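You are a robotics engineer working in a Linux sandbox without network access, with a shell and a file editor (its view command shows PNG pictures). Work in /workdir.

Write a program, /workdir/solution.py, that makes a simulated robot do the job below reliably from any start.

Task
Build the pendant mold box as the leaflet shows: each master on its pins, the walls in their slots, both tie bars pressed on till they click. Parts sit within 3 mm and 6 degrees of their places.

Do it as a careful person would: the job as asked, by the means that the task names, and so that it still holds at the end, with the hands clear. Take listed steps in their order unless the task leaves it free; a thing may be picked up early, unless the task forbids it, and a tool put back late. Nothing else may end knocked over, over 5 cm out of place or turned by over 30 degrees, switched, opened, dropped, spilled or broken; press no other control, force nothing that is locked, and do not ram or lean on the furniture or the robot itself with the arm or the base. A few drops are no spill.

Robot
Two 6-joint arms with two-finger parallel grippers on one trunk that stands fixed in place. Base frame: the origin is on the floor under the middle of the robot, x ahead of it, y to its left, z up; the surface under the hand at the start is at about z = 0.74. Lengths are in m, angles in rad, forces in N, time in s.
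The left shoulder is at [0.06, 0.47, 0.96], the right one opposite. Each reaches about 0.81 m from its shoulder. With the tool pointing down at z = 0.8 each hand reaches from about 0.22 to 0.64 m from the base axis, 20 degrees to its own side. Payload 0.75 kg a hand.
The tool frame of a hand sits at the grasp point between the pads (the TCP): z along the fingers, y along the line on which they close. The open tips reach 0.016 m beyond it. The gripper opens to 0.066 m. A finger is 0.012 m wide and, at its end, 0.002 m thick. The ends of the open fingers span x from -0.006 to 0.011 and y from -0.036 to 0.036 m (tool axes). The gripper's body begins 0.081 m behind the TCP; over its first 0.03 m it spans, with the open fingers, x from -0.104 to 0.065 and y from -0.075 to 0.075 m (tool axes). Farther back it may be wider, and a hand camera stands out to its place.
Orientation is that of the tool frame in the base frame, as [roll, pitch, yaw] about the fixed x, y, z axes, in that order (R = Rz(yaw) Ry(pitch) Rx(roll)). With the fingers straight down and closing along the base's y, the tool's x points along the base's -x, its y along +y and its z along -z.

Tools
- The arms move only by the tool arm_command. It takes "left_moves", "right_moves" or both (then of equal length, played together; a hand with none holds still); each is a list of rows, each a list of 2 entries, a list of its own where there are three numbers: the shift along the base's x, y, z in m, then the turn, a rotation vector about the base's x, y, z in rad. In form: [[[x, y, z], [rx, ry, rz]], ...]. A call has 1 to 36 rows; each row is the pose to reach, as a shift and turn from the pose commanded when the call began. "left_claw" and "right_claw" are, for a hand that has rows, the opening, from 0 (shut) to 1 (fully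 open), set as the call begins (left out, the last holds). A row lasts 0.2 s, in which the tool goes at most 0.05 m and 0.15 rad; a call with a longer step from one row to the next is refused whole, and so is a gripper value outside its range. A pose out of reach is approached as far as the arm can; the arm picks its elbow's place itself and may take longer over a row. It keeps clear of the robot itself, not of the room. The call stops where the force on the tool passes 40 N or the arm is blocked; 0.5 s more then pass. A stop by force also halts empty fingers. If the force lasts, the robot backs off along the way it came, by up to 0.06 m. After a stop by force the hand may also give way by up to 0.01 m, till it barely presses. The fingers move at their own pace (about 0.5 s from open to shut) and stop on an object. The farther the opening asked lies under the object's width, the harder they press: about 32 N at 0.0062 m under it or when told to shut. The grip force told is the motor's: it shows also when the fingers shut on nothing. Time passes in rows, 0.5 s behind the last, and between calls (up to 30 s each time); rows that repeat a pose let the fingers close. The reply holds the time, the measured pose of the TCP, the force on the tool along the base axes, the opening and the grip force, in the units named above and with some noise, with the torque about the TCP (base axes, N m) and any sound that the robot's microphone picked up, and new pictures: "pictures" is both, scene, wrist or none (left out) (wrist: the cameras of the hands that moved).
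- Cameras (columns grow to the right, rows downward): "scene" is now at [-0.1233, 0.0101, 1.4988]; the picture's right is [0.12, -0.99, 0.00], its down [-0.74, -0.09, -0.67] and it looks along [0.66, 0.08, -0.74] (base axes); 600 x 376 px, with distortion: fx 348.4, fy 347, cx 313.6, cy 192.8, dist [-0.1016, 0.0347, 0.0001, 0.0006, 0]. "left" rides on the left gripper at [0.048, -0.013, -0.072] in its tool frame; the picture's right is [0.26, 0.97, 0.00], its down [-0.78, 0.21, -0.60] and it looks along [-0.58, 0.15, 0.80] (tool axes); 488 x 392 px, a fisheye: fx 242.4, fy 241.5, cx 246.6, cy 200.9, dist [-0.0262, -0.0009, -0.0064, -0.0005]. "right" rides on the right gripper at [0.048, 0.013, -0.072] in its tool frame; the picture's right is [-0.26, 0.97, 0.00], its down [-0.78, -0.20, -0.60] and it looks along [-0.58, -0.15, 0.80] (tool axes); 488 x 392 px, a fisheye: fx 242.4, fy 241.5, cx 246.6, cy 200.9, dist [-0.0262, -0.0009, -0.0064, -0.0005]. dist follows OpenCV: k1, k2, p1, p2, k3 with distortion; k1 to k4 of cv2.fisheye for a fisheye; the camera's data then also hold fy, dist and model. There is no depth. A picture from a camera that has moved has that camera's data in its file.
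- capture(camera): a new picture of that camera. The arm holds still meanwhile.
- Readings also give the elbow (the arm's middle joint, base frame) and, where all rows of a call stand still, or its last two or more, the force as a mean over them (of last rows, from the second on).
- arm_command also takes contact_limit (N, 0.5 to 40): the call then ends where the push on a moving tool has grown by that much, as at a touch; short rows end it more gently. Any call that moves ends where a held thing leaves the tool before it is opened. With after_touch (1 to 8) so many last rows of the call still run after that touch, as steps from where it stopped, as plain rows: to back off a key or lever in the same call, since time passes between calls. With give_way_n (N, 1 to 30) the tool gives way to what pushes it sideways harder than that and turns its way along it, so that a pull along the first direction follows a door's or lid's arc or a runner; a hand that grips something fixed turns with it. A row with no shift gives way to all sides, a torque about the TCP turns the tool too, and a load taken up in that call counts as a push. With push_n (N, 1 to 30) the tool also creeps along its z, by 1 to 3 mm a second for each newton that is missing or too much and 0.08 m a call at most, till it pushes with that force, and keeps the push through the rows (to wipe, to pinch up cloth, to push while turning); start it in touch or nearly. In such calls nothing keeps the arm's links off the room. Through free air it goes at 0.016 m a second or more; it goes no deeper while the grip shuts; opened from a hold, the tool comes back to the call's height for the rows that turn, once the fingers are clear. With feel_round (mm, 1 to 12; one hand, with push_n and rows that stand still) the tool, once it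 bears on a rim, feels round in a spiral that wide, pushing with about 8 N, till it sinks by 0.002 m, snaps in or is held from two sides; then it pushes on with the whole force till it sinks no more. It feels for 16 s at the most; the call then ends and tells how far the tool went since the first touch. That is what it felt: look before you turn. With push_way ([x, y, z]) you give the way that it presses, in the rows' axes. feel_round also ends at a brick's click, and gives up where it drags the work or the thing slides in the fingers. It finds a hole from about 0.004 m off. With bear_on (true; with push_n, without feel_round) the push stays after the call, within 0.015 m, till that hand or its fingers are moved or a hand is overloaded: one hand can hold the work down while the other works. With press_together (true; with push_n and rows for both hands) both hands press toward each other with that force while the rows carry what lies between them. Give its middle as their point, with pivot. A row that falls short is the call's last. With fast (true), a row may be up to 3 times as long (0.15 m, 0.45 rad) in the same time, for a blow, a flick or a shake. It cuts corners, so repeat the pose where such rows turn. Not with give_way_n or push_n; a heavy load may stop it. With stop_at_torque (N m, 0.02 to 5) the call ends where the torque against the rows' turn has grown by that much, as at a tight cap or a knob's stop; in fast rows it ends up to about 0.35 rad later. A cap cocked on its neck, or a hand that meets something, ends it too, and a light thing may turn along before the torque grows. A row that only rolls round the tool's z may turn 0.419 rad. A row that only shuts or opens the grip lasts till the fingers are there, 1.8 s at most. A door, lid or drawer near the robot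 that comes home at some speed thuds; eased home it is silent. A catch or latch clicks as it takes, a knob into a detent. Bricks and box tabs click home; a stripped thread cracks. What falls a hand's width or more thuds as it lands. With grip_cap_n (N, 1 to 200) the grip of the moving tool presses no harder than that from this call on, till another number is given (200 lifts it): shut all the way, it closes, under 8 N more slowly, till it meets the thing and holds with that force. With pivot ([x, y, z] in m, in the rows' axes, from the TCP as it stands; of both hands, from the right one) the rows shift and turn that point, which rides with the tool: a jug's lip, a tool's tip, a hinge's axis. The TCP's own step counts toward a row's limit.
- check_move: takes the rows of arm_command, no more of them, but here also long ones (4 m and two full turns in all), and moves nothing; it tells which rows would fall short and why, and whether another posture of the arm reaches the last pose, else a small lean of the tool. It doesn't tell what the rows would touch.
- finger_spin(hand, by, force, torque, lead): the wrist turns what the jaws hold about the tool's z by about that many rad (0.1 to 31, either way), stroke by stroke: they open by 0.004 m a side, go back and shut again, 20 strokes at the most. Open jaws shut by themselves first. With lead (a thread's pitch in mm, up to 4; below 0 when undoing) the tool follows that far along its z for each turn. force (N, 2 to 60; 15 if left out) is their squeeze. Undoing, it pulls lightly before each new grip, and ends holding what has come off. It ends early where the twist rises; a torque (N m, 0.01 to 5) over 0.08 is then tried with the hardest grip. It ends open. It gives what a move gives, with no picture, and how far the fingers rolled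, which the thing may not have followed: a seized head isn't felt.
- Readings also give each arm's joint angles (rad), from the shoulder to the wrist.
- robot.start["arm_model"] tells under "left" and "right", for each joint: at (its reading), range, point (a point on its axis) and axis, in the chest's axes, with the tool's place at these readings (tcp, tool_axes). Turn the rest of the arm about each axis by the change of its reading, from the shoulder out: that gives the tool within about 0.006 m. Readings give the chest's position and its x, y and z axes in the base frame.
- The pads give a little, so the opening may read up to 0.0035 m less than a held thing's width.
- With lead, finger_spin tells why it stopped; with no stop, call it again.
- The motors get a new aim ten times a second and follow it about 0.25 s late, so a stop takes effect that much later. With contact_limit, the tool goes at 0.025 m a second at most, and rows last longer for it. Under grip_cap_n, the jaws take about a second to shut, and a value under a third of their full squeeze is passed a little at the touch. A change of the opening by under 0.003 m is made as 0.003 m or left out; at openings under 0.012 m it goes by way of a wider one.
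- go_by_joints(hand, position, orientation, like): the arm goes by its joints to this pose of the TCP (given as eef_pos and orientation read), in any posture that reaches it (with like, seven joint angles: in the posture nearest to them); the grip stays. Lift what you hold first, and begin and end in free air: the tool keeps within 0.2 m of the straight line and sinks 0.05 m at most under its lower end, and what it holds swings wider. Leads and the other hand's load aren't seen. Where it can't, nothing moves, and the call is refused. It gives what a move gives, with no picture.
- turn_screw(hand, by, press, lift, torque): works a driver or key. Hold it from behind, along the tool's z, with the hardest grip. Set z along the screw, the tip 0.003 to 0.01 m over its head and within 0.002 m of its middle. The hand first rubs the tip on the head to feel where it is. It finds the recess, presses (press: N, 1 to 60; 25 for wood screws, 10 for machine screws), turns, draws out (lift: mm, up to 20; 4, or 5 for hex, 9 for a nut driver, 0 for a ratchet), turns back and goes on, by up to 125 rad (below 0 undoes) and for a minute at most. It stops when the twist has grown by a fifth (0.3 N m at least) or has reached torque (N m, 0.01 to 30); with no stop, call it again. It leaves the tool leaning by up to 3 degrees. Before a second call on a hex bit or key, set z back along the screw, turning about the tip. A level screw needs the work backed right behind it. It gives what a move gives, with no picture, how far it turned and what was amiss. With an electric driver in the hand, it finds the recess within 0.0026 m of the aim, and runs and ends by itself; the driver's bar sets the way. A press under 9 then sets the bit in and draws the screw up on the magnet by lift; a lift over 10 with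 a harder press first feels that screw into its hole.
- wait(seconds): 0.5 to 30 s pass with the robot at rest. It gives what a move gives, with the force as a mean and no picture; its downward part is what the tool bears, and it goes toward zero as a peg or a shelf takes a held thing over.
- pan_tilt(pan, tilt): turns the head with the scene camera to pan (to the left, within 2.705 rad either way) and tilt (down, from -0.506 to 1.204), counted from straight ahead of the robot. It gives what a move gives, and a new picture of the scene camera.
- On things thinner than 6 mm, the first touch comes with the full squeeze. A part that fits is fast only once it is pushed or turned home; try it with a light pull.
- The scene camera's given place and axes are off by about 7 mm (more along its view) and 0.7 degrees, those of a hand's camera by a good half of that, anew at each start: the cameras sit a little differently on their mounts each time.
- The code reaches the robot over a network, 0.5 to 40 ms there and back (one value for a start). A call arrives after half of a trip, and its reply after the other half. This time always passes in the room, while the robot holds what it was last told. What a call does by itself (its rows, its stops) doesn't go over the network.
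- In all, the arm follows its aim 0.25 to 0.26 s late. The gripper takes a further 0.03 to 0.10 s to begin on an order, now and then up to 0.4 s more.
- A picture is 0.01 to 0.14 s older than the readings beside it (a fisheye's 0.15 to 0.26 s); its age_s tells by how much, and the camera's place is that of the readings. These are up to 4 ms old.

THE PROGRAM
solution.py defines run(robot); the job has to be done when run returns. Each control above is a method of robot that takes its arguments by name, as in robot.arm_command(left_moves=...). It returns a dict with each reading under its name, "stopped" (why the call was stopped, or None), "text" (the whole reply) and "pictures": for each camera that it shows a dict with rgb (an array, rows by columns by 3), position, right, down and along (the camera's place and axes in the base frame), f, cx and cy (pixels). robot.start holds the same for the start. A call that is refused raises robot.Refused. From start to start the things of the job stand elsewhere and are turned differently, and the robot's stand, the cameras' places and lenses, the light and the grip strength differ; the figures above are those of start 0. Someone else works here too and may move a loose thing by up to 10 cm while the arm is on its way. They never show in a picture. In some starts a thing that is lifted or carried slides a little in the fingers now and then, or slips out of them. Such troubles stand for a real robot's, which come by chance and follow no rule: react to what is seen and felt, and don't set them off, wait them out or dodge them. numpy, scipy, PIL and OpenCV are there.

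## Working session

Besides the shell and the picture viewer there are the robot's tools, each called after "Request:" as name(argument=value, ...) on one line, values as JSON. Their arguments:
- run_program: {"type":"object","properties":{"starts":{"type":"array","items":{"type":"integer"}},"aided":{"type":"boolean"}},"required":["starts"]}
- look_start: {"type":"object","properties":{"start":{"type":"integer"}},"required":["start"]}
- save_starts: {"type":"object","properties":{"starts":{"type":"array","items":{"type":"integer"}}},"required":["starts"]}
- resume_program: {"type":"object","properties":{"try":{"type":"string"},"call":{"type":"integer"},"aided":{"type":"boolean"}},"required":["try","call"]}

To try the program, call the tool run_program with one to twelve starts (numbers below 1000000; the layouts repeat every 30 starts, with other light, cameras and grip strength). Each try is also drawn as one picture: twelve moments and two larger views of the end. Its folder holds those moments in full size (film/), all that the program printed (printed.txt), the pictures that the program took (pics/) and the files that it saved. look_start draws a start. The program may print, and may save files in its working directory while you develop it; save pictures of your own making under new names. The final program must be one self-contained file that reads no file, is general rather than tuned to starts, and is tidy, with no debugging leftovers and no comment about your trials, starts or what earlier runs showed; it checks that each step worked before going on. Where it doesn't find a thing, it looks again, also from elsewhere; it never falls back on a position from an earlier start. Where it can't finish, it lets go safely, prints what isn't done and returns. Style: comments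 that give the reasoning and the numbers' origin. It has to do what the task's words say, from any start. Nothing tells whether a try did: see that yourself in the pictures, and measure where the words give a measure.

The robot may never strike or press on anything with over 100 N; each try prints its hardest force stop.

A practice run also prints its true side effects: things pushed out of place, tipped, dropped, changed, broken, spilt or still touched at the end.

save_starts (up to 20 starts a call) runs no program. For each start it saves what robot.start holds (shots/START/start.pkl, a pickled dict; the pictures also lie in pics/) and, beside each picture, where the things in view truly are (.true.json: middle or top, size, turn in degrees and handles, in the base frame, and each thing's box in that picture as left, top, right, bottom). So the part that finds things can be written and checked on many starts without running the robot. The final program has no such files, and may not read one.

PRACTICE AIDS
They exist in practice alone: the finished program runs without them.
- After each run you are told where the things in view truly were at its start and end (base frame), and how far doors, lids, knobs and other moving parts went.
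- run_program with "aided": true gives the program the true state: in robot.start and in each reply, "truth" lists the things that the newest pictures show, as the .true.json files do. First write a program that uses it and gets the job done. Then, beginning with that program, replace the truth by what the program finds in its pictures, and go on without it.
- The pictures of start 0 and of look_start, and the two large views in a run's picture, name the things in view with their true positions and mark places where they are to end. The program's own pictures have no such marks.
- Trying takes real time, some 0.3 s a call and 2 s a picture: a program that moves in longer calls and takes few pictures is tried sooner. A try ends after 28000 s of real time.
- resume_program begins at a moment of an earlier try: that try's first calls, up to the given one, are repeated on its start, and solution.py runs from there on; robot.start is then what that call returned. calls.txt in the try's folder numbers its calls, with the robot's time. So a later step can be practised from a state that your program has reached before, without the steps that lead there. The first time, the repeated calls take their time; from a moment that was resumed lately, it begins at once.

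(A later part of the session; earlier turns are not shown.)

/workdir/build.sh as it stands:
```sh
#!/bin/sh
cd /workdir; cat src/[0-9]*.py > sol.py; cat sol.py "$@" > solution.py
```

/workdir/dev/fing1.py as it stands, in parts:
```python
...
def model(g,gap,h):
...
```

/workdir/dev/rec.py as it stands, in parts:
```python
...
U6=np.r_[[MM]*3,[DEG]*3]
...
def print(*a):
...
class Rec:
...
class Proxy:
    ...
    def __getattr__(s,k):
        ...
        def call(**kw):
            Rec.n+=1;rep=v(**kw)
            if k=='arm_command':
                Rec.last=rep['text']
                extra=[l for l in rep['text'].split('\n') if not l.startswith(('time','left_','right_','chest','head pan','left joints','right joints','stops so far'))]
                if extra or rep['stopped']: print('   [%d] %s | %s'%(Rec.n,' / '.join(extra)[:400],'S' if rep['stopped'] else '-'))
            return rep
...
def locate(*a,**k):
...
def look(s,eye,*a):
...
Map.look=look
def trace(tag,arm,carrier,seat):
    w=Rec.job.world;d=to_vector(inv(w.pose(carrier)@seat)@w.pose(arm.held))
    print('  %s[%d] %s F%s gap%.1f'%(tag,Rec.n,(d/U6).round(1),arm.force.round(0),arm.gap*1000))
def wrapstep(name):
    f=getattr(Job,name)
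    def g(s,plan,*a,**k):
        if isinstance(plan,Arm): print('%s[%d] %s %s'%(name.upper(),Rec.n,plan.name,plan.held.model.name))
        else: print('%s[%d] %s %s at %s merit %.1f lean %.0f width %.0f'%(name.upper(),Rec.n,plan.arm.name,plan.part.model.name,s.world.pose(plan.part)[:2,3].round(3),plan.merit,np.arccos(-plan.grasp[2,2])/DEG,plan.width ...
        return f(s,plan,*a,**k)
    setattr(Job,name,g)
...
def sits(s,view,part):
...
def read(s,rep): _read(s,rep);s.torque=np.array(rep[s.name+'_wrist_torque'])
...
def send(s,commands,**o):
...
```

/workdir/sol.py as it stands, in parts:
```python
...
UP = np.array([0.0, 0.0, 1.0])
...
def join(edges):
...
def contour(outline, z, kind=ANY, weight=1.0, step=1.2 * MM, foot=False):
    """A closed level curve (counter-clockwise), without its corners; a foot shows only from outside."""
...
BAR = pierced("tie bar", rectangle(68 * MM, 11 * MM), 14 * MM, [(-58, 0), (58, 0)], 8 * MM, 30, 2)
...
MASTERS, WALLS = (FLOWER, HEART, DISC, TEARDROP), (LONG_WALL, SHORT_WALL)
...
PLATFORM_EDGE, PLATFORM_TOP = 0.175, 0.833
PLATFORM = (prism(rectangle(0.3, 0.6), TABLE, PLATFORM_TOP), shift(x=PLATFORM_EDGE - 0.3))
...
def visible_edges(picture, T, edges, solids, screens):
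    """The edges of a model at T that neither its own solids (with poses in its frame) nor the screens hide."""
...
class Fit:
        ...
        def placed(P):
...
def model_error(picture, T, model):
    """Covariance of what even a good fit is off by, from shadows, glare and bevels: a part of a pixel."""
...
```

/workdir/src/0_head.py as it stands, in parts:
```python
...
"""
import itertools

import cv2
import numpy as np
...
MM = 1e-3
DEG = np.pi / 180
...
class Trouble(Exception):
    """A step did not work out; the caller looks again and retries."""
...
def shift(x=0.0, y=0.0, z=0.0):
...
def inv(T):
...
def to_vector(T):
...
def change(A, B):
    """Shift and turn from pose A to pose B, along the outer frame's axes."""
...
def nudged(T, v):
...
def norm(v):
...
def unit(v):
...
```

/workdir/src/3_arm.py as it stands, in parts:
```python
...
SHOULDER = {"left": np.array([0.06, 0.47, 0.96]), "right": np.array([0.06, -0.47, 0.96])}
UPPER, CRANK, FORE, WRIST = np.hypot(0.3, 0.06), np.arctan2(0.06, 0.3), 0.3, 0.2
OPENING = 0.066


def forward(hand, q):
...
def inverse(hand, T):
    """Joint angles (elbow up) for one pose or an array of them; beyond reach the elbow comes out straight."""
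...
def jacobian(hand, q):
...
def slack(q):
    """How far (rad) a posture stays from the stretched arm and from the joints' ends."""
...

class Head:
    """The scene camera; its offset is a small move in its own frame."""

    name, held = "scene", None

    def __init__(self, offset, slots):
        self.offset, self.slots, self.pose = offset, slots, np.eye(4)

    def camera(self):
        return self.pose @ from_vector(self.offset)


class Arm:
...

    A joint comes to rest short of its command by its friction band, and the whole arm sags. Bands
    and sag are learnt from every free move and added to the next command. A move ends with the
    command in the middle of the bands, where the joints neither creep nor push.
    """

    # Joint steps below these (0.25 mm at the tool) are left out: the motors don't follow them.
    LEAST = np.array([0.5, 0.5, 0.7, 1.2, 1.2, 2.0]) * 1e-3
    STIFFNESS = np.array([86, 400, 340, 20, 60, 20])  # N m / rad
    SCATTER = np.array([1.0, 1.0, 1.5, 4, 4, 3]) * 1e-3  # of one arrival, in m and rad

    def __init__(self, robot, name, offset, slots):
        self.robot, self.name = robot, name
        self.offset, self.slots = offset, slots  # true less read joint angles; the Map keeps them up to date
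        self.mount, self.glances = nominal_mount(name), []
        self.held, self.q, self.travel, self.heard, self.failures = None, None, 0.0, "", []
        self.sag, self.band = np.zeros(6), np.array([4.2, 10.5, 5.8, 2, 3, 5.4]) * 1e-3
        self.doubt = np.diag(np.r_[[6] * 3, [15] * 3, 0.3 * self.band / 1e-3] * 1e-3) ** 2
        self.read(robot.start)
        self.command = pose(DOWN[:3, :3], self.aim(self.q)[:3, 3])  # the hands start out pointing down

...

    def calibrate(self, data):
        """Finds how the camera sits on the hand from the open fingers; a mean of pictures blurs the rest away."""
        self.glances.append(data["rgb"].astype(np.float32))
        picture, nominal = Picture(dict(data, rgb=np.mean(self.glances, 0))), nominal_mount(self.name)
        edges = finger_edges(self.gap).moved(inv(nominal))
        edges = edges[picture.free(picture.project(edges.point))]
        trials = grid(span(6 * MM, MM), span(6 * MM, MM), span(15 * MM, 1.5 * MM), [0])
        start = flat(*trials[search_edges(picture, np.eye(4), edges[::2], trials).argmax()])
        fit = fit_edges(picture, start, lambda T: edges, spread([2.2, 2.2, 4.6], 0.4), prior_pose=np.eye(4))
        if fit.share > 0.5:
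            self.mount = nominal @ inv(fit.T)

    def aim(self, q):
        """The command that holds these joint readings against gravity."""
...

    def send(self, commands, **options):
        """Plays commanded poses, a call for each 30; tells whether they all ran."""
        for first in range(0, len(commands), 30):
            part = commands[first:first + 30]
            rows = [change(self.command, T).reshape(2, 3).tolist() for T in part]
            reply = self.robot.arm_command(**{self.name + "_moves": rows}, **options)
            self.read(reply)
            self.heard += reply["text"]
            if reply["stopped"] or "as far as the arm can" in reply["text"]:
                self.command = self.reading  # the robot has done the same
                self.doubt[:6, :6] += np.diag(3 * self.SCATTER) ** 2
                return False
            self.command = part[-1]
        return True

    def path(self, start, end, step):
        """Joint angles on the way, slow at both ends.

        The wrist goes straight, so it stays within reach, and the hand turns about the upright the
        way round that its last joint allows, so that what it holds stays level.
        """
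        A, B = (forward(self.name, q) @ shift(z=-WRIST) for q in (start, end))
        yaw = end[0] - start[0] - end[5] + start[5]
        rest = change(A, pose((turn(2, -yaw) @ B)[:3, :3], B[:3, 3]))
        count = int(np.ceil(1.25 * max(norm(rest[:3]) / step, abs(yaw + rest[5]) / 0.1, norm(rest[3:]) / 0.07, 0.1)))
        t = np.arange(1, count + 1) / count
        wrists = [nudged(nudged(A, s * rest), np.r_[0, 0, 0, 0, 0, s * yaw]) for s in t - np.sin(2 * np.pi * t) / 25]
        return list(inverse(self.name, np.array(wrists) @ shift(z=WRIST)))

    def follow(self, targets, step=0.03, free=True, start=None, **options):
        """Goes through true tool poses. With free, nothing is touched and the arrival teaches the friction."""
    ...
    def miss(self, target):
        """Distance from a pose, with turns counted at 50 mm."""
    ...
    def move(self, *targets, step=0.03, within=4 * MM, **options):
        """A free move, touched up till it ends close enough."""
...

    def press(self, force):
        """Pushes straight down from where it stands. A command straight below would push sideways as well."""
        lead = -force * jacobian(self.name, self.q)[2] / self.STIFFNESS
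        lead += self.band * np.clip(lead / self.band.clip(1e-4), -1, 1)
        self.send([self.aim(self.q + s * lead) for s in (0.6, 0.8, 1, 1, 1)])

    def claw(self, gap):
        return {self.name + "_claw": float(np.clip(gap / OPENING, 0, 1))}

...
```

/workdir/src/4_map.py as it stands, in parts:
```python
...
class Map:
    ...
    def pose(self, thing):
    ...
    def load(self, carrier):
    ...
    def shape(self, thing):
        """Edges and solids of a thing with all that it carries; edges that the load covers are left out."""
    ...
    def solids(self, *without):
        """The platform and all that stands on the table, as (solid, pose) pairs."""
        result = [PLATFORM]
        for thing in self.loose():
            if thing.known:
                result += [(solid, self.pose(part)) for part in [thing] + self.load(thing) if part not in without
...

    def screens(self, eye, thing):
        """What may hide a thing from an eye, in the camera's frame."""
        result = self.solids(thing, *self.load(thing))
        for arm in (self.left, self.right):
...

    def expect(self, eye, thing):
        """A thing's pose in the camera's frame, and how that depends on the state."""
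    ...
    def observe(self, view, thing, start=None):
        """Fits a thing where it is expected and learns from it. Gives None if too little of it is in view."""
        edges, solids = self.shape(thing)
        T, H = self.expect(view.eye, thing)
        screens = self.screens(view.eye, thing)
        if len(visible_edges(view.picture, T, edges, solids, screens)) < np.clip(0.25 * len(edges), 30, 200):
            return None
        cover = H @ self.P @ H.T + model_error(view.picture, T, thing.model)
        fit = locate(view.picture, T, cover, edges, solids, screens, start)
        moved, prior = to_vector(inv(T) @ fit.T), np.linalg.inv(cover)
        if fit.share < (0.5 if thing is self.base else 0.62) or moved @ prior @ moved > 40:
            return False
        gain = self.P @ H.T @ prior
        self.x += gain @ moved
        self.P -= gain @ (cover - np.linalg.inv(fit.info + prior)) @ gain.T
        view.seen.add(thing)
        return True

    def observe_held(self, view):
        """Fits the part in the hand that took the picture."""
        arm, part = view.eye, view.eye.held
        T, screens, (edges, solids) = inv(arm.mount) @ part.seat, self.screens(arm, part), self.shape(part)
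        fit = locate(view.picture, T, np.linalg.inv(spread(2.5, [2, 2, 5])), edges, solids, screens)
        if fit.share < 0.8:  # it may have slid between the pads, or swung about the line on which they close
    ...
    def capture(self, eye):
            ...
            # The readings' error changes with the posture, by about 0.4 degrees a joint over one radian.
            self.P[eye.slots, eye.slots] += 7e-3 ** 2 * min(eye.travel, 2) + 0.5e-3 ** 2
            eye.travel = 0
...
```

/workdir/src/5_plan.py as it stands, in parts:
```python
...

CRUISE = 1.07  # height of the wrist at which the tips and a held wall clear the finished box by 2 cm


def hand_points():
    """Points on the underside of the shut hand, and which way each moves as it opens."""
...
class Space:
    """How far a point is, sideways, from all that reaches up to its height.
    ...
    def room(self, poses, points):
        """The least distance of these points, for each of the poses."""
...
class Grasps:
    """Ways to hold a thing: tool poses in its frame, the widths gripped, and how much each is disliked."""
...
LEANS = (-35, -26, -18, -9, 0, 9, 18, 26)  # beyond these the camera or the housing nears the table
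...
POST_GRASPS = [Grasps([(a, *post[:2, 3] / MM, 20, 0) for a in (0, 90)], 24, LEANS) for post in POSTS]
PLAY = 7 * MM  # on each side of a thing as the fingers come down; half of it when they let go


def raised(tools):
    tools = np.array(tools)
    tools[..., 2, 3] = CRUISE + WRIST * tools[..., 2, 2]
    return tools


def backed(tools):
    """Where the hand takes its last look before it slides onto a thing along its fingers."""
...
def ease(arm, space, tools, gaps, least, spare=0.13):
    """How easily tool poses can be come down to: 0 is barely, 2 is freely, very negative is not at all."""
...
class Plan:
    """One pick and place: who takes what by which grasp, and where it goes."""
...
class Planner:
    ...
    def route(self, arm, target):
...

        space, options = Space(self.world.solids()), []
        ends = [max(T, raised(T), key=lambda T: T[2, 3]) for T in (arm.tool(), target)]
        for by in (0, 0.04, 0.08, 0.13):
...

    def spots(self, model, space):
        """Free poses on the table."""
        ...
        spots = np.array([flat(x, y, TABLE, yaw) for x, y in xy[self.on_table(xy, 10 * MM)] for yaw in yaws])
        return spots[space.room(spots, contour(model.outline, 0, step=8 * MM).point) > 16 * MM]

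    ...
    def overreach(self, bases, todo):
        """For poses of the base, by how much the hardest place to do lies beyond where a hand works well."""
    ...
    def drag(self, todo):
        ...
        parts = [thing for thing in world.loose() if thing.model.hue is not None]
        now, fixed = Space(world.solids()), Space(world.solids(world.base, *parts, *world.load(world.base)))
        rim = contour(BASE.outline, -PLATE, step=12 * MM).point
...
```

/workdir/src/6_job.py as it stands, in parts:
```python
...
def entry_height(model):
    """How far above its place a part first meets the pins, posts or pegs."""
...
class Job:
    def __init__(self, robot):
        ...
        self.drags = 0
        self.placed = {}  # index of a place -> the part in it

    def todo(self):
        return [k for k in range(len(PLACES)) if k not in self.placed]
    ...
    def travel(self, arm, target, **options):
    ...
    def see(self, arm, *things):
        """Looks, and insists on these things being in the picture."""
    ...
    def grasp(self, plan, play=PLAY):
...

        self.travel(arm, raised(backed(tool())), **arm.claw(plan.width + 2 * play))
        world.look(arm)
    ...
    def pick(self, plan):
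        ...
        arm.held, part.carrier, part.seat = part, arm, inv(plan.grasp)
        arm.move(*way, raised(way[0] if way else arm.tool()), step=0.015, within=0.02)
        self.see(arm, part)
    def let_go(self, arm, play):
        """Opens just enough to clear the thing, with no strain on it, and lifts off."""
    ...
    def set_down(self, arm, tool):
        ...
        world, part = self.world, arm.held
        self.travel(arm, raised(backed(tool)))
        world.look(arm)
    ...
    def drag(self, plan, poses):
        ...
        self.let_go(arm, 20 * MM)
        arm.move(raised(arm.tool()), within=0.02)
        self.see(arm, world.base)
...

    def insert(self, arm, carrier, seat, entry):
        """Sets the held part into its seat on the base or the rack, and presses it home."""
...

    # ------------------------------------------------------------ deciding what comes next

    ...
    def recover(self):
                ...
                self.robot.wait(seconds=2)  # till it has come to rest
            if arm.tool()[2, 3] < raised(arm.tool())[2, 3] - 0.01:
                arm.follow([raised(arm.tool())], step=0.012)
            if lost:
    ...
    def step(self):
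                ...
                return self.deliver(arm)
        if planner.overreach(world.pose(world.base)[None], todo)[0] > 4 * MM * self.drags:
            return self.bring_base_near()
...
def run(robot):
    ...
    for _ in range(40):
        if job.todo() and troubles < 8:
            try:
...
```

```bash
cd /workdir && python3 - <<'E'
import re
p='src/3_arm.py';s=open(p).read()
s=s.replace('''    STIFFNESS = np.array([86, 400, 340, 20, 60, 20])  # N m / rad
''','''    STIFFNESS = np.array([160, 240, 240, 40, 90, 30])  # N m / rad, from how the read torques grow in a push
''')
old=s[s.index('    def send(self'):s.index('    def path(self')]
new='''    def send(self, commands, **options):
        """Plays commanded poses, a call for each 30 rows; tells whether they all ran."""
        rows = []
        for A, B in zip([self.command] + commands, commands):
            step = change(A, B)
            count = 1 + int(max(norm(step[:3]) / 0.045, norm(step[3:]) / 0.14))  # the limits of one row
            rows += [nudged(A, step * (k + 1) / count) for k in range(count)]
        for first in range(0, len(rows), 30):
            part = rows[first:first + 30]
            moves = [change(self.command, T).reshape(2, 3).tolist() for T in part]
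            reply = self.robot.arm_command(**{self.name + "_moves": moves}, **options)
            self.read(reply)
            self.sounds += re.findall(r"\\b(snap|click|pop)", " ".join(re.findall("heard: .*", reply["text"])))
            if reply["stopped"] or "as far as the arm can" in reply["text"]:
                self.command = self.reading  # the robot has done the same
                self.doubt[:6, :6] += np.diag(3 * self.SCATTER) ** 2
                return False
            self.command = part[-1]
        return True

'''
s=s.replace(old,new)
s=s.replace('''self.held, self.q, self.travel, self.heard, self.failures = None, None, 0.0, "", []''','''self.held, self.q, self.travel, self.sounds, self.failures = None, None, 0.0, [], []''')
old=s[s.index('    def press(self'):s.index('    def claw(self')]
new='''    def clicked(self):
        """Whether the last sound was that of a catch taking, not of one letting go."""
        return bool(self.sounds) and self.sounds[-1] != "pop"

    def press(self, most):
        """Pushes down harder and harder till it clicks, then eases off.

        A command straight below would push sideways as well, so each joint gets the lead that the
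        missing force asks of it.
        """
        q, lead, J = self.q, np.zeros(6), jacobian(self.name, self.q)[:3]
        for _ in range(9):
            missing = np.clip((0, 0, most + 3) - self.force, -6, 6) * (0.5, 0.5, 1)
            lead -= missing @ J / self.STIFFNESS
            if not self.send([self.aim(q + lead)] * 3) or self.clicked() or self.force[2] > most:
                break
            trace("press", self)
            if (forward(self.name, q)[:3, 3] - self.reading[:3, 3]) @ UP > 9 * MM:
                break  # the tips have slid off
        self.send([self.aim(self.q)] * 2)

'''
s=s.replace(old,new)
s=s.replace('''class Head:''','''def within_reach(hand, T):
    """The pose, drawn toward the shoulder as far as it takes."""
    for _ in range(40):
        if slack(inverse(hand, T)) < 0 and inverse(hand, T)[2] < 0.42:
            T = shift(*3 * MM * unit(SHOULDER[hand][:2] - (T[:2, 3] - WRIST * T[:2, 2]))) @ T
    return T


class Head:''')
s=s.replace("if slack(inverse(hand, T)) < 0 and inverse(hand, T)[2] < 0.42:","if inverse(hand, T)[2] < 0.42:")
open(p,'w').write(s)

p='src/0_head.py';s=open(p).read()
s=s.replace("import itertools\n","import itertools\nimport re\n")
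open(p,'w').write(s)

p='src/4_map.py';s=open(p).read()
old=s[s.index('        edges, solids = self.shape(thing)\n        T, H = self.expect(view.eye, thing)'):s.index('        gain = self.P @ H.T @ prior')]
new='''        edges, solids = self.shape(thing)
        T, H = self.expect(view.eye, thing)
        screens = self.screens(view.eye, thing)
        if len(visible_edges(view.picture, T, edges, solids, screens)) < np.clip(0.25 * len(edges), 30, 200):
            return None
        for _ in range(2):
            cover = H @ self.P @ H.T + model_error(view.picture, T, thing.model)
            fit = locate(view.picture, T, cover, edges, solids, screens, start)
            moved, prior = to_vector(inv(T) @ fit.T), np.linalg.inv(cover)
            surprising = moved @ prior @ moved > 25  # one in 3000 by chance
            if fit.share < (0.5 if thing is self.base else 0.62) + 0.15 * surprising:
                return False
            if not surprising:
                break
            # A good fit in an odd place: the thing has been nudged, or the arm reads worse than usual.
            self.P[thing.slots, thing.slots] += np.array([norm(moved[:2]), norm(moved[:2]), moved[5]]) ** 2
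            self.P[view.eye.slots, view.eye.slots] += 6e-3 ** 2
            start = fit.T
        else:
            return False
'''
s=s.replace(old,new)
s=s.replace("7e-3 ** 2 * min(eye.travel, 2) + 0.5e-3 ** 2","7e-3 ** 2 * min(eye.travel, 2) + 1.5e-3 ** 2")
s=s.replace('''        """The platform and all that stands on the table, as (solid, pose) pairs."""
        result = [PLATFORM]
''','''        """All that stands on the table, as (solid, pose) pairs."""
        result = []
''')
s=s.replace("result = self.solids(thing, *self.load(thing))","result = self.solids(thing, *self.load(thing)) + [PLATFORM]")
open(p,'w').write(s)

p='src/5_plan.py';s=open(p).read()
s=s.replace("space, options = Space(self.world.solids()), []","space, options = Space(self.world.solids() + [PLATFORM]), []")
s=s.replace("ends = [max(T, raised(T), key=lambda T: T[2, 3]) for T in (arm.tool(), target)]","ends = [within_reach(arm.name, max(T, raised(T), key=lambda T: T[2, 3])) for T in (arm.tool(), target)]")
s=s.replace("        return spots[space.room(spots, contour(model.outline, 0, step=8 * MM).point) > 16 * MM]",
"""        rim = contour(model.outline, 0, step=8 * MM).point
        spots = spots[(spots[:, 0, :3] @ rim.T).min(1) + spots[:, 0, 3] > PLATFORM_EDGE + 16 * MM]
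        return spots[space.room(spots, rim) > 16 * MM]""")
s=s.replace("now, fixed = Space(world.solids()), Space(world.solids(world.base, *parts, *world.load(world.base)))","now = Space(world.solids())\n        fixed = Space(world.solids(world.base, *parts, *world.load(world.base)) + [PLATFORM])")
s=s.replace('''PLAY = 7 * MM''','''PRESSES = Grasps([(a, x, 0, 0, (x / 20) ** 2) for a in range(0, 180, 30) for x in (-24, -12, 0, 12, 24)], 14, LEANS)
PLAY = 7 * MM''')
s=s.replace('''    def spots(self''','''    def pressing(self, arm, bar):
        """Where a hand best sets its shut fingertips on a bar."""
        tools = self.world.pose(bar) @ PRESSES.tools
        merit = ease(arm, Space(self.world.solids()), shift(z=8 * MM) @ tools, 0, 4 * MM, 0.1) - PRESSES.costs
        merit -= 0.05 * ((tools - arm.tool())[:, :3, :3] ** 2).sum((1, 2))  # spares a needless turn
        return Plan(merit.max(), arm, bar, PRESSES, merit.argmax(), None)

    def spots(self''')
open(p,'w').write(s)

p='src/6_job.py';s=open(p).read()
old=s[s.index('    def insert(self'):s.index('    # ------------------------------------------------------------ deciding')]
new='''    def lower(self, arm, target, off, entry):
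        """Lowers the held part step by step till something bears it; tells whether that is its seat."""
        # A wall with one end on a post swings in the fingers under 2 N, which only a picture shows.
        unchecked = arm.held.model in WALLS
        start = None
        while off()[2] > -6 * MM:
            if not arm.follow([target], step=0.003, free=False, start=start):
                raise Trouble("the %s was stopped on its way in" % arm.held.model.name)
            lag = arm.tool()[2, 3] - target[2, 3]
            trace("down", arm, off(), lag)
            if lag > 12 * MM or lag > 4 * MM and arm.force[2] > 6:
                break
            if unchecked and off()[2] < entry - 5 * MM:
                unchecked = False
                self.see(arm, arm.held)
                if norm(off()[3:5]) > 2 * DEG:
                    return False
            start, target = target, shift(z=(-9 if 9 * MM < off()[2] < entry - 4 * MM else -4) * MM) @ target
        self.world.look(arm)
        trace("borne", arm, off(), lag)
        return off()[2] < 3 * MM and norm(off()[:2]) < 4 * MM and norm(off()[3:]) < 5 * DEG

    def insert(self, arm, carrier, seat, entry):
        """Sets the held part into its seat on the base or the rack.

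        The arm arrives within about a millimetre, which is just the play of the fits; so a try that
        ends on the rim is taken back and made afresh, and nothing is forced.
        """
        world, part = self.world, arm.held
        witnesses = [part] + [carrier] * (carrier is world.base)

        def tool_at(height):
            return shift(z=height) @ world.pose(carrier) @ seat @ inv(part.seat)

        def off():
            return change(world.pose(carrier) @ seat, world.pose(part))

        def hover(lift):
            if norm(change(planned, world.pose(carrier))[:3]) > 15 * MM:
                raise Trouble("the %s has been moved" % carrier.model.name)
            arm.move(tool_at(entry + lift), step=0.015, within=0.4 * lift)
            self.see(arm, *witnesses)
            return arm.miss(tool_at(entry + lift)) < 2 * MM

        planned = world.pose(carrier)
        self.travel(arm, within_reach(arm.name, raised(tool_at(0))))
        self.see(arm, *witnesses)
        hover(12 * MM)
        for _ in range(7):
            any(hover(4 * MM) for _ in range(3))
            trace("hover", arm, off(), 0)
            if self.lower(arm, tool_at(entry - 3 * MM), off, entry):
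                part.carrier, part.seat = carrier, seat
                return self.let_go(arm, PLAY)
            arm.follow([shift(z=entry + 8 * MM - off()[2]) @ arm.tool()], step=0.006, free=False)
            self.see(arm, *witnesses)
        arm.failures.append(tool_at(0))
        raise Trouble("the %s did not go in" % part.model.name)

    def build_in(self, arm, k, seat):
        world, part = self.world, arm.held
        arm.sounds.clear()
        self.insert(arm, world.base, seat, entry_height(part.model))
        self.placed[k] = part
        if part.model is BAR and not arm.clicked():
            self.unlatched.append(part)
        if world.sits(self.see(arm, world.base), part) is False:
            print("does not sit", part.model.name)

    def latch(self, bar):
        """Presses a bar on with the shut fingertips; a grip on it could lever it off again."""
        world = self.world
        plan = max((self.planner.pressing(arm, bar) for arm in self.arms),
                   key=lambda plan: plan.merit - 3 * norm(plan.arm.tool()[:3, 3] - world.pose(bar)[:3, 3]))
        arm = plan.arm
        if plan.merit < -20:
            raise Trouble("no hand reaches the tie bar to press it")

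        def tool(height):
            return shift(z=height) @ world.pose(bar) @ plan.grasp

        self.travel(arm, within_reach(arm.name, raised(tool(0))), **arm.claw(0))
        self.see(arm, world.base)
        arm.move(tool(10 * MM), step=0.015, within=3 * MM)
        self.see(arm, world.base)
        arm.follow([tool(-3 * MM)], step=0.004, free=False)
        arm.sounds.clear()
        arm.press(30)
        arm.move(tool(20 * MM), step=0.012, within=0.02)
        if not arm.clicked():
            arm.failures.append(tool(8 * MM))
            raise Trouble("the tie bar did not click")
        self.unlatched.remove(bar)

'''
s=s.replace(old,new)
s=s.replace('''        self.placed = {}  # index of a place -> the part in it
''','''        self.placed = {}  # index of a place -> the part in it
        self.unlatched = []  # bars that are on their pegs but have not clicked
''')
s=s.replace('''        if planner.overreach(''','''        if self.unlatched:
            return self.latch(self.unlatched[0])
        if planner.overreach(''')
s=s.replace("if job.todo() and troubles < 8:","if (job.todo() or job.unlatched) and troubles < 8:")
s=s.replace('''            if arm.tool()[2, 3] < raised(arm.tool())[2, 3] - 0.01:
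                arm.follow([raised(arm.tool())], step=0.012)''','''            if arm.tool()[2, 3] < raised(arm.tool())[2, 3] - 0.01:
                arm.follow([within_reach(arm.name, raised(arm.tool()))], step=0.012)''')
s=s.replace("arm.move(*way, raised(way[0] if way else arm.tool()), step=0.015, within=0.02)","arm.move(*way, within_reach(arm.name, raised(way[0] if way else arm.tool())), step=0.015, within=0.02)")
s=s.replace("self.travel(arm, raised(backed(tool())), **arm.claw","self.travel(arm, within_reach(arm.name, raised(backed(tool()))), **arm.claw")
s=s.replace("self.travel(arm, raised(backed(tool)))","self.travel(arm, within_reach(arm.name, raised(backed(tool))))")
s=s.replace("arm.move(raised(arm.tool()), within=0.02)","arm.move(within_reach(arm.name, raised(arm.tool())), within=0.02)")
open(p,'w').write(s)

p='dev/rec.py';s=open(p).read()
old=s[s.index('def trace('):s.index('def wrapstep')]
new='''def trace(tag,arm,d=None,lag=0):
    if d is None: d=change(arm.reading,arm.command)
    print('  %s[%d] %s lag%.1f F%s gap%.1f'%(tag,Rec.n,(d/U6).round(1),lag*1000,arm.force.round(0),arm.gap*1000))
_latch=Job.latch
def latch(s,bar): print('LATCH[%d]'%Rec.n);return _latch(s,bar)
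Job.latch=latch
'''
s=s.replace(old,new)
s=s.replace("if not l.startswith(('time','left_','right_','chest','head pan','left joints','right joints','stops so far'))]","if not l.startswith(('time','left_','right_','chest','head pan','left joints','right joints','stops so far'))]\n                extra=[l for l in extra if l!='stopped=None']")
open(p,'w').write(s)
E
grep -n "within_reach(arm.name, raised" src/*.py | wc -l; cat dev/t14.py
```

```text
7
import sys,pickle,time;sys.path.insert(0,'.');sys.path.insert(0,'dev')
from sol import *
from lays import layout
import json,glob
Arm.calibrate=lambda *a:None
class R: pass
def world(s):
    r=R();r.start=pickle.load(open(f'shots/{s}/start.pkl','rb'));m=Map(r);L=layout(s);used=[]
    for t in m.loose():
        key={'base':'box base'}.get(t.model.name,t.model.name)
        c=[l for l in L if l['name'].endswith(key) and l not in used]
        if not c:
            if t is not m.leaflet: print('no truth',key);continue
            far=max(apply(flat(*l['centre'][:2],0,0),[[0.11 if 'base' in l['name'] else .06,0,0]])[0,0] for l in L if -.23<l['centre'][1]<.23)
            m.put(t,flat(far+.015,0,TABLE,-np.pi/2),1,1);continue
        l=c[0];used.append(l);yaw=[v for k,v in l.items() if 'turn' in k or 'yaw' in k][0]*DEG+(np.pi/2 if t.model is BAR else 0)
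        m.put(t,flat(*l['centre'][:2],0,yaw)@shift(y=-.0965 if t is m.leaflet else 0),1,1)
    return m
def sim(s):
    m=world(s);pl=Planner(m);out=[];t0=time.time();todo=list(range(10));over=lambda:pl.overreach(m.pose(m.base)[None],todo)[0];out.append('over %.0f'%(over()*1000))
    placeof=lambda part:[p for k,p in PLACES if k is part.model][0]
    for d in range(3):
        if over()<=0: break
        for n in range(6):
            plan,poses,struck=pl.drag(todo)
            if not struck: break
            ko=[(BASE.solids[0],T) for T in poses[::2]]+[(sd,plan.goal) for sd in BASE.solids]+[(prism(rectangle(.115,.095),-PLATE,0),plan.goal)]
            r=pl.relay(struck[0],placeof(struck[0]),plan.goal,ko);out.append('move %s %s %.1f'%(struck[0].model.name[:5],r.arm.name[0],r.merit));m.put(r.part,r.goal,1,1)
        m.put(m.base,plan.goal,1,1);out.append('DRAG %s %dcm %.0f° m%.1f over %.0f'%(plan.arm.name[0],len(poses)-1,wrap(yaw_of(plan.goal)-yaw_of(poses[0]))/DEG,plan.merit,over()*1000))
    for k in range(10):
        model=PLACES[k][0]
        for n in range(4):
            parts=[t for t in m.things if t.model is model and t.carrier is not m.base]
            ks=[j for j in todo if PLACES[j][0] is model]
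            plan,j=min(((best_of(pl.direct(a,p,PLACES[j][1]) for p in parts for a in pl.arms),j) for j in ks),key=lambda e:e[0].merit)
            if plan.merit>.3 or model in WALLS: break
            r=best_of(pl.relay(p,PLACES[j][1]) for p in parts);out.append('%s>%.1f'%(r.arm.name[0],r.merit));m.put(r.part,r.goal,1,1)
        todo.remove(j);out.append('%s/%s %.1f'%(model.name[:2],plan.arm.name[0],plan.merit));plan.part.carrier,plan.part.seat=m.base,plan.goal
    print(s,'%.0fs'%(time.time()-t0),' '.join(out),flush=True)
if __name__=='__main__':
    for s in sys.argv[1:]: sim(int(s))
```

```bash
cd /workdir && python3 - <<'E'
import re
p='src/3_arm.py';s=open(p).read()
old=s[s.index('def within_reach'):s.index('class Head:')]
s=s.replace(old,'''def raised(tools):
    tools = np.array(tools)
    tools[..., 2, 3] = CRUISE + WRIST * tools[..., 2, 2]
    return tools


''')
s=s.replace('OPENING = 0.066\n','OPENING = 0.066\nCRUISE = 1.07  # height of the wrist at which the tips and a held wall clear the finished box by 2 cm\n')
s=s.replace('''    def calibrate(self''','''    def above(self, T):
        """The pose at cruising height, drawn toward the shoulder if it would be out of reach there."""
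        T = raised(T)
        while inverse(self.name, T)[2] < 0.42:
            T = shift(*3 * MM * unit(SHOULDER[self.name][:2] - (T[:2, 3] - WRIST * T[:2, 2]))) @ T
        return T

    def calibrate(self''')
open(p,'w').write(s)
p='src/5_plan.py';s=open(p).read()
s=s.replace('CRUISE = 1.07  # height of the wrist at which the tips and a held wall clear the finished box by 2 cm\n\n\n','')
old=s[s.index('def raised('):s.index('def backed(')]
s=s.replace(old,'')
s=s.replace("within_reach(arm.name, max(T, raised(T), key=lambda T: T[2, 3]))","max(T, arm.above(T), key=lambda T: T[2, 3])")
open(p,'w').write(s)
p='src/6_job.py';s=open(p).read()
s=s.replace("within_reach(arm.name, raised(tool_at(0)))","arm.above(tool_at(0))").replace("within_reach(arm.name, raised(tool(0)))","arm.above(tool(0))")
s=s.replace("within_reach(arm.name, raised(arm.tool()))","arm.above(arm.tool())").replace("within_reach(arm.name, raised(way[0] if way else arm.tool()))","arm.above(way[0] if way else arm.tool())")
s=s.replace("within_reach(arm.name, raised(backed(tool())))","arm.above(backed(tool()))").replace("within_reach(arm.name, raised(backed(tool)))","arm.above(backed(tool))")
open(p,'w').write(s)
E
grep -n "within_reach" src/*.py; ./build.sh dev/rec.py; (python3 dev/t14.py 16 10 > /tmp/a.txt &  python3 dev/t14.py 7 0; wait; cat /tmp/a.txt)
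```

```text
7 8s over 36 DRAG l 4cm 0° m0.8 over 1 DRAG l 1cm 2° m1.2 over -6 fl/l 3.6 he/l 3.8 di/l 3.6 te/l 4.0 lo/l 3.4 lo/l 4.0 sh/l 3.3 sh/l 4.0 ti/l 1.3 r>-93.7 ti/l 3.0
0 9s over 17 DRAG l 4cm -3° m1.5 over -26 r>9.7 fl/l 4.0 he/l 2.7 di/l 2.8 r>9.8 te/l 4.0 lo/l 3.8 lo/l 4.0 sh/l 3.8 sh/l 4.0 ti/l 3.3 ti/r 1.8
16 6s over -93 fl/r 3.8 l>7.4 he/l 3.9 di/r 3.6 te/r 3.4 lo/l 4.0 lo/l 3.9 sh/l 4.0 sh/l 3.9 ti/r 3.6 ti/l 3.6
10 11s over 0 DRAG r 1cm -0° m1.2 over -2 fl/r 3.5 r>8.2 he/r 3.9 di/r 3.5 te/r 3.3 lo/r -98.0 lo/r 2.6 sh/l 3.2 sh/l 3.1 r>8.1 ti/l 3.0 ti/r 3.4
```

Request:
run_program(starts=[1,2,3,4,5,16])

```text
start 1: the program ran to its end; ended at 798 s after 484 calls; force stops 0; side effects: none; picture: runs/018_start1/film.png
truly, at the start (base frame, m): mold box base middle [0.552, 0.088, 0.776], turned -106.0 degrees; heart master middle [0.3, 0.129, 0.746], turned 84.0 degrees; flower master middle [0.34, -0.27, 0.745], turned -161.0 degrees; teardrop master middle [0.399, 0.024, 0.746], turned 175.0 degrees; disc master middle [0.407, 0.105, 0.746], turned 13.0 degrees; long mold wall middle [0.474, 0.303, 0.77], turned -77.0 degrees; short mold wall middle [0.523, 0.314, 0.77], turned -77.0 degrees; long mold wall middle [0.572, 0.325, 0.77], turned -77.0 degrees; short mold wall middle [0.621, 0.336, 0.77], turned -77.0 degrees; tie bar middle [0.417, -0.158, 0.747], turned 34.0 degrees; tie bar middle [0.581, -0.09, 0.747], turned 84.0 degrees; wall rack middle [0.547, 0.319, 0.749], turned -77.0 degrees
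truly, at the end (base frame, m): mold box base middle [0.532, 0.107, 0.776], turned -89.0 degrees; heart master middle [0.555, 0.14, 0.762], turned -89.0 degrees; flower master middle [0.557, 0.074, 0.762], turned -89.0 degrees; teardrop master middle [0.509, 0.14, 0.762], turned -89.0 degrees; disc master middle [0.509, 0.074, 0.762], turned -89.0 degrees; long mold wall middle [0.478, 0.106, 0.778], turned -89.0 degrees; short mold wall middle [0.534, 0.032, 0.778], turned -179.0 degrees; long mold wall middle [0.587, 0.108, 0.778], turned -89.0 degrees; short mold wall middle [0.532, 0.182, 0.778], turned 1.0 degrees; tie bar middle [0.533, 0.029, 0.808], turned 91.0 degrees; tie bar middle [0.531, 0.185, 0.808], turned -89.0 degrees; wall rack middle [0.546, 0.319, 0.749], turned -78.0 degrees
END placed 10 calls 484 looks 135 real 897s cpu 92s

start 2: the program ran to its end; ended at 837 s after 466 calls; force stops 0; side effects: none; picture: runs/018_start2/film.png
truly, at the start (base frame, m): mold box base middle [0.56, 0.074, 0.776], turned 124.0 degrees; heart master middle [0.316, -0.055, 0.746], turned -86.0 degrees; flower master middle [0.292, -0.256, 0.746], turned -107.0 degrees; teardrop master middle [0.343, 0.142, 0.746], turned -54.0 degrees; disc master middle [0.582, -0.093, 0.746], turned 144.0 degrees; long mold wall middle [0.462, 0.291, 0.77], turned -73.0 degrees; short mold wall middle [0.51, 0.305, 0.77], turned -73.0 degrees; long mold wall middle [0.558, 0.32, 0.77], turned -73.0 degrees; short mold wall middle [0.606, 0.334, 0.77], turned -73.0 degrees; tie bar middle [0.468, -0.168, 0.747], turned -8.0 degrees; tie bar middle [0.64, -0.209, 0.747], turned 6.0 degrees; wall rack middle [0.534, 0.312, 0.749], turned -73.0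 degrees
truly, at the end (base frame, m): mold box base middle [0.385, 0.109, 0.776], turned 126.0 degrees; heart master middle [0.386, 0.069, 0.762], turned 124.0 degrees; flower master middle [0.346, 0.121, 0.762], turned 126.0 degrees; teardrop master middle [0.423, 0.096, 0.762], turned 125.0 degrees; disc master middle [0.385, 0.15, 0.762], turned 126.0 degrees; long mold wall middle [0.341, 0.076, 0.778], turned 126.0 degrees; long mold wall middle [0.43, 0.141, 0.778], turned 126.0 degrees; short mold wall middle [0.43, 0.048, 0.778], turned -144.0 degrees; tie bar middle [0.431, 0.046, 0.808], turned -54.0 degrees; tie bar middle [0.339, 0.172, 0.808], turned -54.0 degrees; wall rack middle [0.532, 0.312, 0.749], turned -73.0 degrees
END placed 10 calls 466 looks 132 real 876s cpu 122s

start 3: the program ran to its end; ended at 675 s after 387 calls; force stops 0; side effects: none; picture: runs/018_start3/film.png
truly, at the start (base frame, m): mold box base middle [0.48, -0.036, 0.776], turned -151.0 degrees; heart master middle [0.307, 0.026, 0.746], turned -141.0 degrees; flower master middle [0.376, -0.283, 0.746], turned 31.0 degrees; teardrop master middle [0.249, -0.182, 0.746], turned 89.0 degrees; disc master middle [0.309, -0.283, 0.746], turned 122.0 degrees; long mold wall middle [0.374, 0.201, 0.77], turned -114.0 degrees; short mold wall middle [0.42, 0.181, 0.77], turned -114.0 degrees; long mold wall middle [0.465, 0.16, 0.77], turned -114.0 degrees; short mold wall middle [0.511, 0.14, 0.77], turned -114.0 degrees; tie bar middle [0.622, -0.289, 0.747], turned 133.0 degrees; tie bar middle [0.455, -0.261, 0.747], turned -21.0 degrees; wall rack middle [0.442, 0.17, 0.749], turned -114.0 degrees
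truly, at the end (base frame, m): mold box base middle [0.348, -0.011, 0.776], turned 167.0 degrees; heart master middle [0.375, -0.04, 0.762], turned 167.0 degrees; flower master middle [0.31, -0.026, 0.762], turned -13.0 degrees; teardrop master middle [0.385, 0.004, 0.762], turned 167.0 degrees; disc master middle [0.321, 0.02, 0.762], turned -14.0 degrees; long mold wall middle [0.336, -0.065, 0.778], turned 167.0 degrees; short mold wall middle [0.421, -0.028, 0.778], turned -103.0 degrees; long mold wall middle [0.36, 0.042, 0.778], turned 167.0 degrees; short mold wall middle [0.275, 0.007, 0.778], turned -103.0 degrees; tie bar middle [0.424, -0.029, 0.808], turned 167.0 degrees; tie bar middle [0.272, 0.007, 0.808], turned -13.0 degrees; wall rack middle [0.439, 0.172, 0.749], turned -114.0 degrees
END placed 10 calls 387 looks 110 real 714s cpu 106s

start 4: the program ran to its end; ended at 1184 s after 685 calls; force stops 0; side effects: none; picture: runs/018_start4/film.png
truly, at the start (base frame, m): mold box base middle [0.571, 0.047, 0.776], turned 15.0 degrees; heart master middle [0.415, -0.137, 0.746], turned 175.0 degrees; flower master middle [0.319, -0.01, 0.745], turned -92.0 degrees; teardrop master middle [0.393, -0.054, 0.746], turned -19.0 degrees; disc master middle [0.538, -0.198, 0.746], turned 89.0 degrees; long mold wall middle [0.336, 0.239, 0.77], turned -73.0 degrees; short mold wall middle [0.384, 0.254, 0.77], turned -73.0 degrees; long mold wall middle [0.431, 0.269, 0.77], turned -73.0 degrees; short mold wall middle [0.479, 0.284, 0.77], turned -73.0 degrees; tie bar middle [0.362, 0.074, 0.747], turned -88.0 degrees; tie bar middle [0.644, -0.182, 0.747], turned -157.0 degrees; wall rack middle [0.407, 0.261, 0.749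], turned -73.0 degrees
truly, at the end (base frame, m): mold box base middle [0.491, 0.099, 0.776], turned 8.0 degrees; heart master middle [0.456, 0.117, 0.762], turned 8.0 degrees; flower master middle [0.521, 0.127, 0.762], turned 8.0 degrees; teardrop master middle [0.462, 0.071, 0.762], turned 8.0 degrees; disc master middle [0.528, 0.08, 0.762], turned 8.0 degrees; long mold wall middle [0.484, 0.153, 0.778], turned 9.0 degrees; short mold wall middle [0.417, 0.088, 0.778], turned 98.0 degrees; long mold wall middle [0.499, 0.044, 0.778], turned -172.0 degrees; short mold wall middle [0.566, 0.109, 0.778], turned 98.0 degrees; tie bar middle [0.414, 0.088, 0.808], turned -172.0 degrees; tie bar middle [0.569, 0.11, 0.808], turned -172.0 degrees; wall rack middle [0.403, 0.261, 0.749], turned -73.0 degrees
END placed 10 calls 685 looks 193 real 1280s cpu 190s

start 5: the program ran to its end; ended at 900 s after 566 calls; force stops 0; side effects: none; picture: runs/018_start5/film.png
truly, at the start (base frame, m): mold box base middle [0.468, -0.007, 0.776], turned -69.0 degrees; heart master middle [0.277, 0.046, 0.746], turned -103.0 degrees; flower master middle [0.289, -0.036, 0.745], turned 64.0 degrees; teardrop master middle [0.22, -0.297, 0.746], turned -135.0 degrees; disc master middle [0.221, -0.026, 0.746], turned 131.0 degrees; long mold wall middle [0.23, 0.219, 0.77], turned -103.0 degrees; short mold wall middle [0.279, 0.208, 0.77], turned -103.0 degrees; long mold wall middle [0.328, 0.197, 0.77], turned -103.0 degrees; short mold wall middle [0.377, 0.186, 0.77], turned -103.0 degrees; tie bar middle [0.329, -0.239, 0.747], turned 40.0 degrees; tie bar middle [0.501, -0.242, 0.747], turned -54.0 degrees; wall rack middle [0.303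, 0.202, 0.749], turned -103.0 degrees
truly, at the end (base frame, m): mold box base middle [0.465, 0.032, 0.776], turned -98.0 degrees; heart master middle [0.493, 0.062, 0.762], turned -98.0 degrees; flower master middle [0.485, -0.004, 0.762], turned 82.0 degrees; teardrop master middle [0.447, 0.068, 0.762], turned -98.0 degrees; disc master middle [0.437, 0.003, 0.762], turned -98.0 degrees; long mold wall middle [0.411, 0.039, 0.778], turned -98.0 degrees; short mold wall middle [0.476, 0.106, 0.778], turned 172.0 degrees; long mold wall middle [0.52, 0.024, 0.778], turned 82.0 degrees; short mold wall middle [0.455, -0.042, 0.778], turned 172.0 degrees; tie bar middle [0.476, 0.11, 0.808], turned 82.0 degrees; tie bar middle [0.454, -0.045, 0.808], turned 82.0 degrees; wall rack middle [0.3, 0.204, 0.749], turned -103.0 degrees
END placed 10 calls 566 looks 159 real 1012s cpu 109s

start 16: the program ran to its end; ended at 108 s after 44 calls; force stops 0; side effects: none; picture: runs/018_start16/film.png
truly, at the start (base frame, m): mold box base middle [0.347, 0.072, 0.776], turned 179.0 degrees; heart master middle [0.197, 0.178, 0.746], turned 90.0 degrees; flower master middle [0.383, -0.166, 0.746], turned 161.0 degrees; teardrop master middle [0.232, -0.053, 0.746], turned -110.0 degrees; disc master middle [0.246, -0.167, 0.746], turned 56.0 degrees; long mold wall middle [0.309, 0.238, 0.77], turned -87.0 degrees; short mold wall middle [0.359, 0.241, 0.77], turned -87.0 degrees; long mold wall middle [0.409, 0.243, 0.77], turned -87.0 degrees; short mold wall middle [0.459, 0.246, 0.77], turned -87.0 degrees; tie bar middle [0.493, -0.195, 0.747], turned -149.0 degrees; tie bar middle [0.506, 0.09, 0.747], turned -150.0 degrees; wall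 rack middle [0.384, 0.242, 0.749], turned -87.0 degrees; pendant mold box leaflet middle [0.71, 0.041, 0.873], turned -85.0 degrees
truly, at the end (base frame, m): mold box base middle [0.347, 0.072, 0.776], turned 179.0 degrees; flower master middle [0.314, 0.049, 0.762], turned 180.0 degrees; teardrop master middle [0.232, -0.053, 0.746], turned -110.0 degrees; disc master middle [0.246, -0.167, 0.746], turned 56.0 degrees; long mold wall middle [0.309, 0.238, 0.77], turned -87.0 degrees; short mold wall middle [0.359, 0.241, 0.77], turned -87.0 degrees; long mold wall middle [0.409, 0.243, 0.77], turned -87.0 degrees; short mold wall middle [0.459, 0.246, 0.77], turned -87.0 degrees; tie bar middle [0.493, -0.195, 0.747], turned -149.0 degrees; tie bar middle [0.506, 0.09, 0.747], turned -150.0 degrees; wall rack middle [0.384, 0.242, 0.749], turned -87.0 degrees
END placed 1 calls 44 looks 13 real 129s cpu 31s
```

```bash
cd /workdir && cat > dev/sum.sh <<'E'
#!/bin/sh
# compact events of runs
for d in "$@"; do echo "== $d"; grep -vE "^  (L[0-9]|hover|down|borne|press|sits True|sits None)|^(PICK|INSERT|SET_DOWN|LATCH|SURVEY\[0)|^  File|^    |^Traceback|^$|sank and bears|\] stops so far[^/]*$" $d/log.txt | cut -c1-${W:-150}; grep -o "L[0-9]*\[[0-9]*\].*LOST [a-z]* .\{0,20\}" $d/log.txt | sed 's/ .*LOST/ LOST/' | tr '\n' ';'; 
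awk '/^INSERT/{if(n)printf "%s%d ",k,n;k=substr($3,1,2);n=0}/^  hover/{n++}END{printf "%s%d\n",k,n}' $d/log.txt; done
E
dev/sum.sh runs/018*
```

```text
== runs/018_start1
DRAG[13] left base at [0.548 0.089] merit -0.2 lean 26 width 20
   [347] heard: snap | -
TROUBLE[452] the tie bar did not go in
DELIVER[453] left tie bar
  sits False tie b n402 sh0.92 m6 d[ 0.1  0.5  1.4  1.7  0.9 -0.2]
   [480] heard: snap | -
fl1 he1 di1 te1 lo1 lo1 sh1 sh1 ti2 ti7 ti1
== runs/018_start16
TROUBLE[41] no hand can take the heart master
TROUBLE[42] no hand can take the heart master
TROUBLE[42] no hand can take the heart master
TROUBLE[42] no hand can take the heart master
TROUBLE[42] no hand can take the heart master
TROUBLE[42] no hand can take the heart master
TROUBLE[42] no hand can take the heart master
TROUBLE[42] no hand can take the heart master
fl1
== runs/018_start2
DRAG[34] left base at [0.56  0.083] merit 0.5 lean 0 width 20
DRAG[104] left base at [0.474 0.069] merit 1.0 lean 0 width 20
SURVEY[315] ['rack']
   [415] heard: snap | -
   [459] heard: snap | -
L4[11] LOST tie b n0 sh0.00 m120 d[ ;L19[73] LOST base n81 sh0.11 m21 d[ -0;L85[296] LOST rack n98 sh0.56 m5 d[ 0.3;fl1 he1 di1 te3 lo1 lo3 sh1 sh1 ti1 ti1
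== runs/018_start3
SURVEY[30] ['rack']
DRAG[33] right base at [ 0.48  -0.034] merit -0.8 lean 0 width 20
DRAG[47] left base at [ 0.373 -0.042] merit 1.4 lean 0 width 20
   [346] heard: snap | -
   [384] heard: snap | -
L8[22] LOST rack n69 sh0.31 m30 d[ 0.;L15[50] LOST rack n177 sh0.56 m24 d[-5;fl1 he1 di1 te1 lo1 lo1 sh1 sh1 ti2 ti1
== runs/018_start4
TROUBLE[20] the tie bar was not where it was expected
SURVEY[21] ['tie bar']
DRAG[42] left base at [0.569 0.05 ] merit 1.0 lean 9 width 20
  sits False short n28 sh0.55 m0 d[-0.  -0.2  0.   0.1 -0.1  0.1]
does not sit short wall
   [413] heard: snap | -
   [445] stopped in row 8 (left hand): the held thing left the tool; the commanded pose is now the measured one | S
TROUBLE[445] the left arm was stopped on its way
TROUBLE[541] the tie bar did not go in
DELIVER[542] left tie bar
TROUBLE[619] the tie bar did not go in
DELIVER[620] left tie bar
  sits False tie b n262 sh0.85 m3 d[-0.4  0.7  0.8  0.2 -1.3 -0.2]
TROUBLE[672] the tie bar did not click
   [682] heard: snap | -
L7[20] LOST tie b n40 sh0.10 m13 d[-;L54[186] LOST teard n8 sh0.06 m2 d[-0.1 ;fl1 he1 di1 te1 lo1 lo1 sh1 sh3 ti1 ti7 ti7 ti2
== runs/018_start5
DRAG[13] left base at [ 0.466 -0.006] merit 0.2 lean 0 width 20
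TROUBLE[335] a pose is out of the left arm's reach
   [504] heard: snap | -
   [562] heard: snap | -
fl3 he2 di1 te1 lo1 lo6 lo3 sh1 sh2 ti1 ti1
```

```bash
cd /workdir && grep -hE "^  press|snap|LATCH" runs/018_start[12]/log.txt | cut -c1-120; tail -22 runs/018_start16/log.txt | cut -c1-250
```

```text
LATCH[338]
  press[345] [-1.  -2.   2.7 -0.4 -0.1 -0.1] lag0.0 F[ 2. -1.  9.] gap0.0
  press[346] [ -3.7   1.6 -10.4   0.5   1.   -0. ] lag0.0 F[-3.  2. 12.] gap0.0
   [347] heard: snap | -
LATCH[471]
  press[478] [ 0.1 -1.1  3.5 -0.2 -0.2  0. ] lag0.0 F[-1.  0.  5.] gap0.0
  press[479] [-3.8  1.5 -6.3  0.6  0.9  0. ] lag0.0 F[ 1. -0. 10.] gap0.0
   [480] heard: snap | -
LATCH[407]
  press[413] [-0.   1.4  4.   0.3 -0.2 -0.3] lag0.0 F[1. 0. 6.] gap0.0
  press[414] [-1.3 -3.3 -9.  -1.1  0.6 -0.4] lag0.0 F[ 2.  2. 10.] gap0.0
   [415] heard: snap | -
   [459] heard: snap | -
  L8[23] r 1.0s seen:fl,te,ti | held flowe sh0.77/0.78 d[-0.8 -0.1  1.6 -0.4  0.7 -0.4]
INSERT[23] right flower master
  L9[26] r 0.7s seen:ba,di,fl,ra,te | held flowe sh0.79/0.77 d[ 0.2 -0.1 -0.2 -0.6 -0.5 -0.1] | base n561 sh0.97 m4 d[-0.1  3.7  5.   0.3  0.2 -0.4]
  L10[28] r 0.3s seen:ba,fl | held flowe sh0.87 d[-0.   0.   0.1  0.1 -0.1  0.2] | base n368 sh0.94 m4 d[-0.4 -0.4 -1.   0.1  0.6  0.2]
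  L11[32] r 0.1s seen:ba,fl | held flowe sh0.90 d[-0.   0.   0.1 -0.  -0.   0.1] | base n348 sh0.94 m6 d[ 1.3  0.3  1.4  0.1 -0.1  0. ]
  hover[32] [ 0.4  0.5  9.5  0.1 -0.   0.1] lag0.0 F[-0.  2. -0.] gap32.8
  down[33] [-0.1 -0.   3.8  0.2 -0.1  0. ] lag-0.2 F[1. 2. 1.] gap32.8
  down[34] [-0.1  0.5  2.   0.4 -0.1  0. ] lag2.0 F[-0.  1.  0.] gap32.8
  down[35] [-0.2  0.3 -0.8  0.4 -0.1  0. ] lag3.2 F[0. 1. 9.] gap32.8
  down[36] [-0.   0.7 -0.8  0.2 -0.1  0. ] lag7.2 F[-3. -6.  6.] gap32.8
  L12[37] r 0.5s seen:ba,fl | held flowe sh0.82 d[ 0.1 -0.  -0.1 -0.1 -0.2  0.1] | base n319 sh0.94 m1 d[-0.2 -0.1 -0.2 -0.1  0.1 -0.1]
  borne[37] [-0.4  0.6 -0.7  0.3  0.1  0.1] lag7.2 F[-3. -6.  6.] gap32.8
  L13[41] r 0.3s seen:ba | 
  sits True flowe n103 sh0.85 m0 d[-0.  -0.3  0.  -0.3 -0.1  0.2]
TROUBLE[41] no hand can take the heart master
TROUBLE[42] no hand can take the heart master
TROUBLE[42] no hand can take the heart master
TROUBLE[42] no hand can take the heart master
TROUBLE[42] no hand can take the heart master
TROUBLE[42] no hand can take the heart master
TROUBLE[42] no hand can take the heart master
TROUBLE[42] no hand can take the heart master
```

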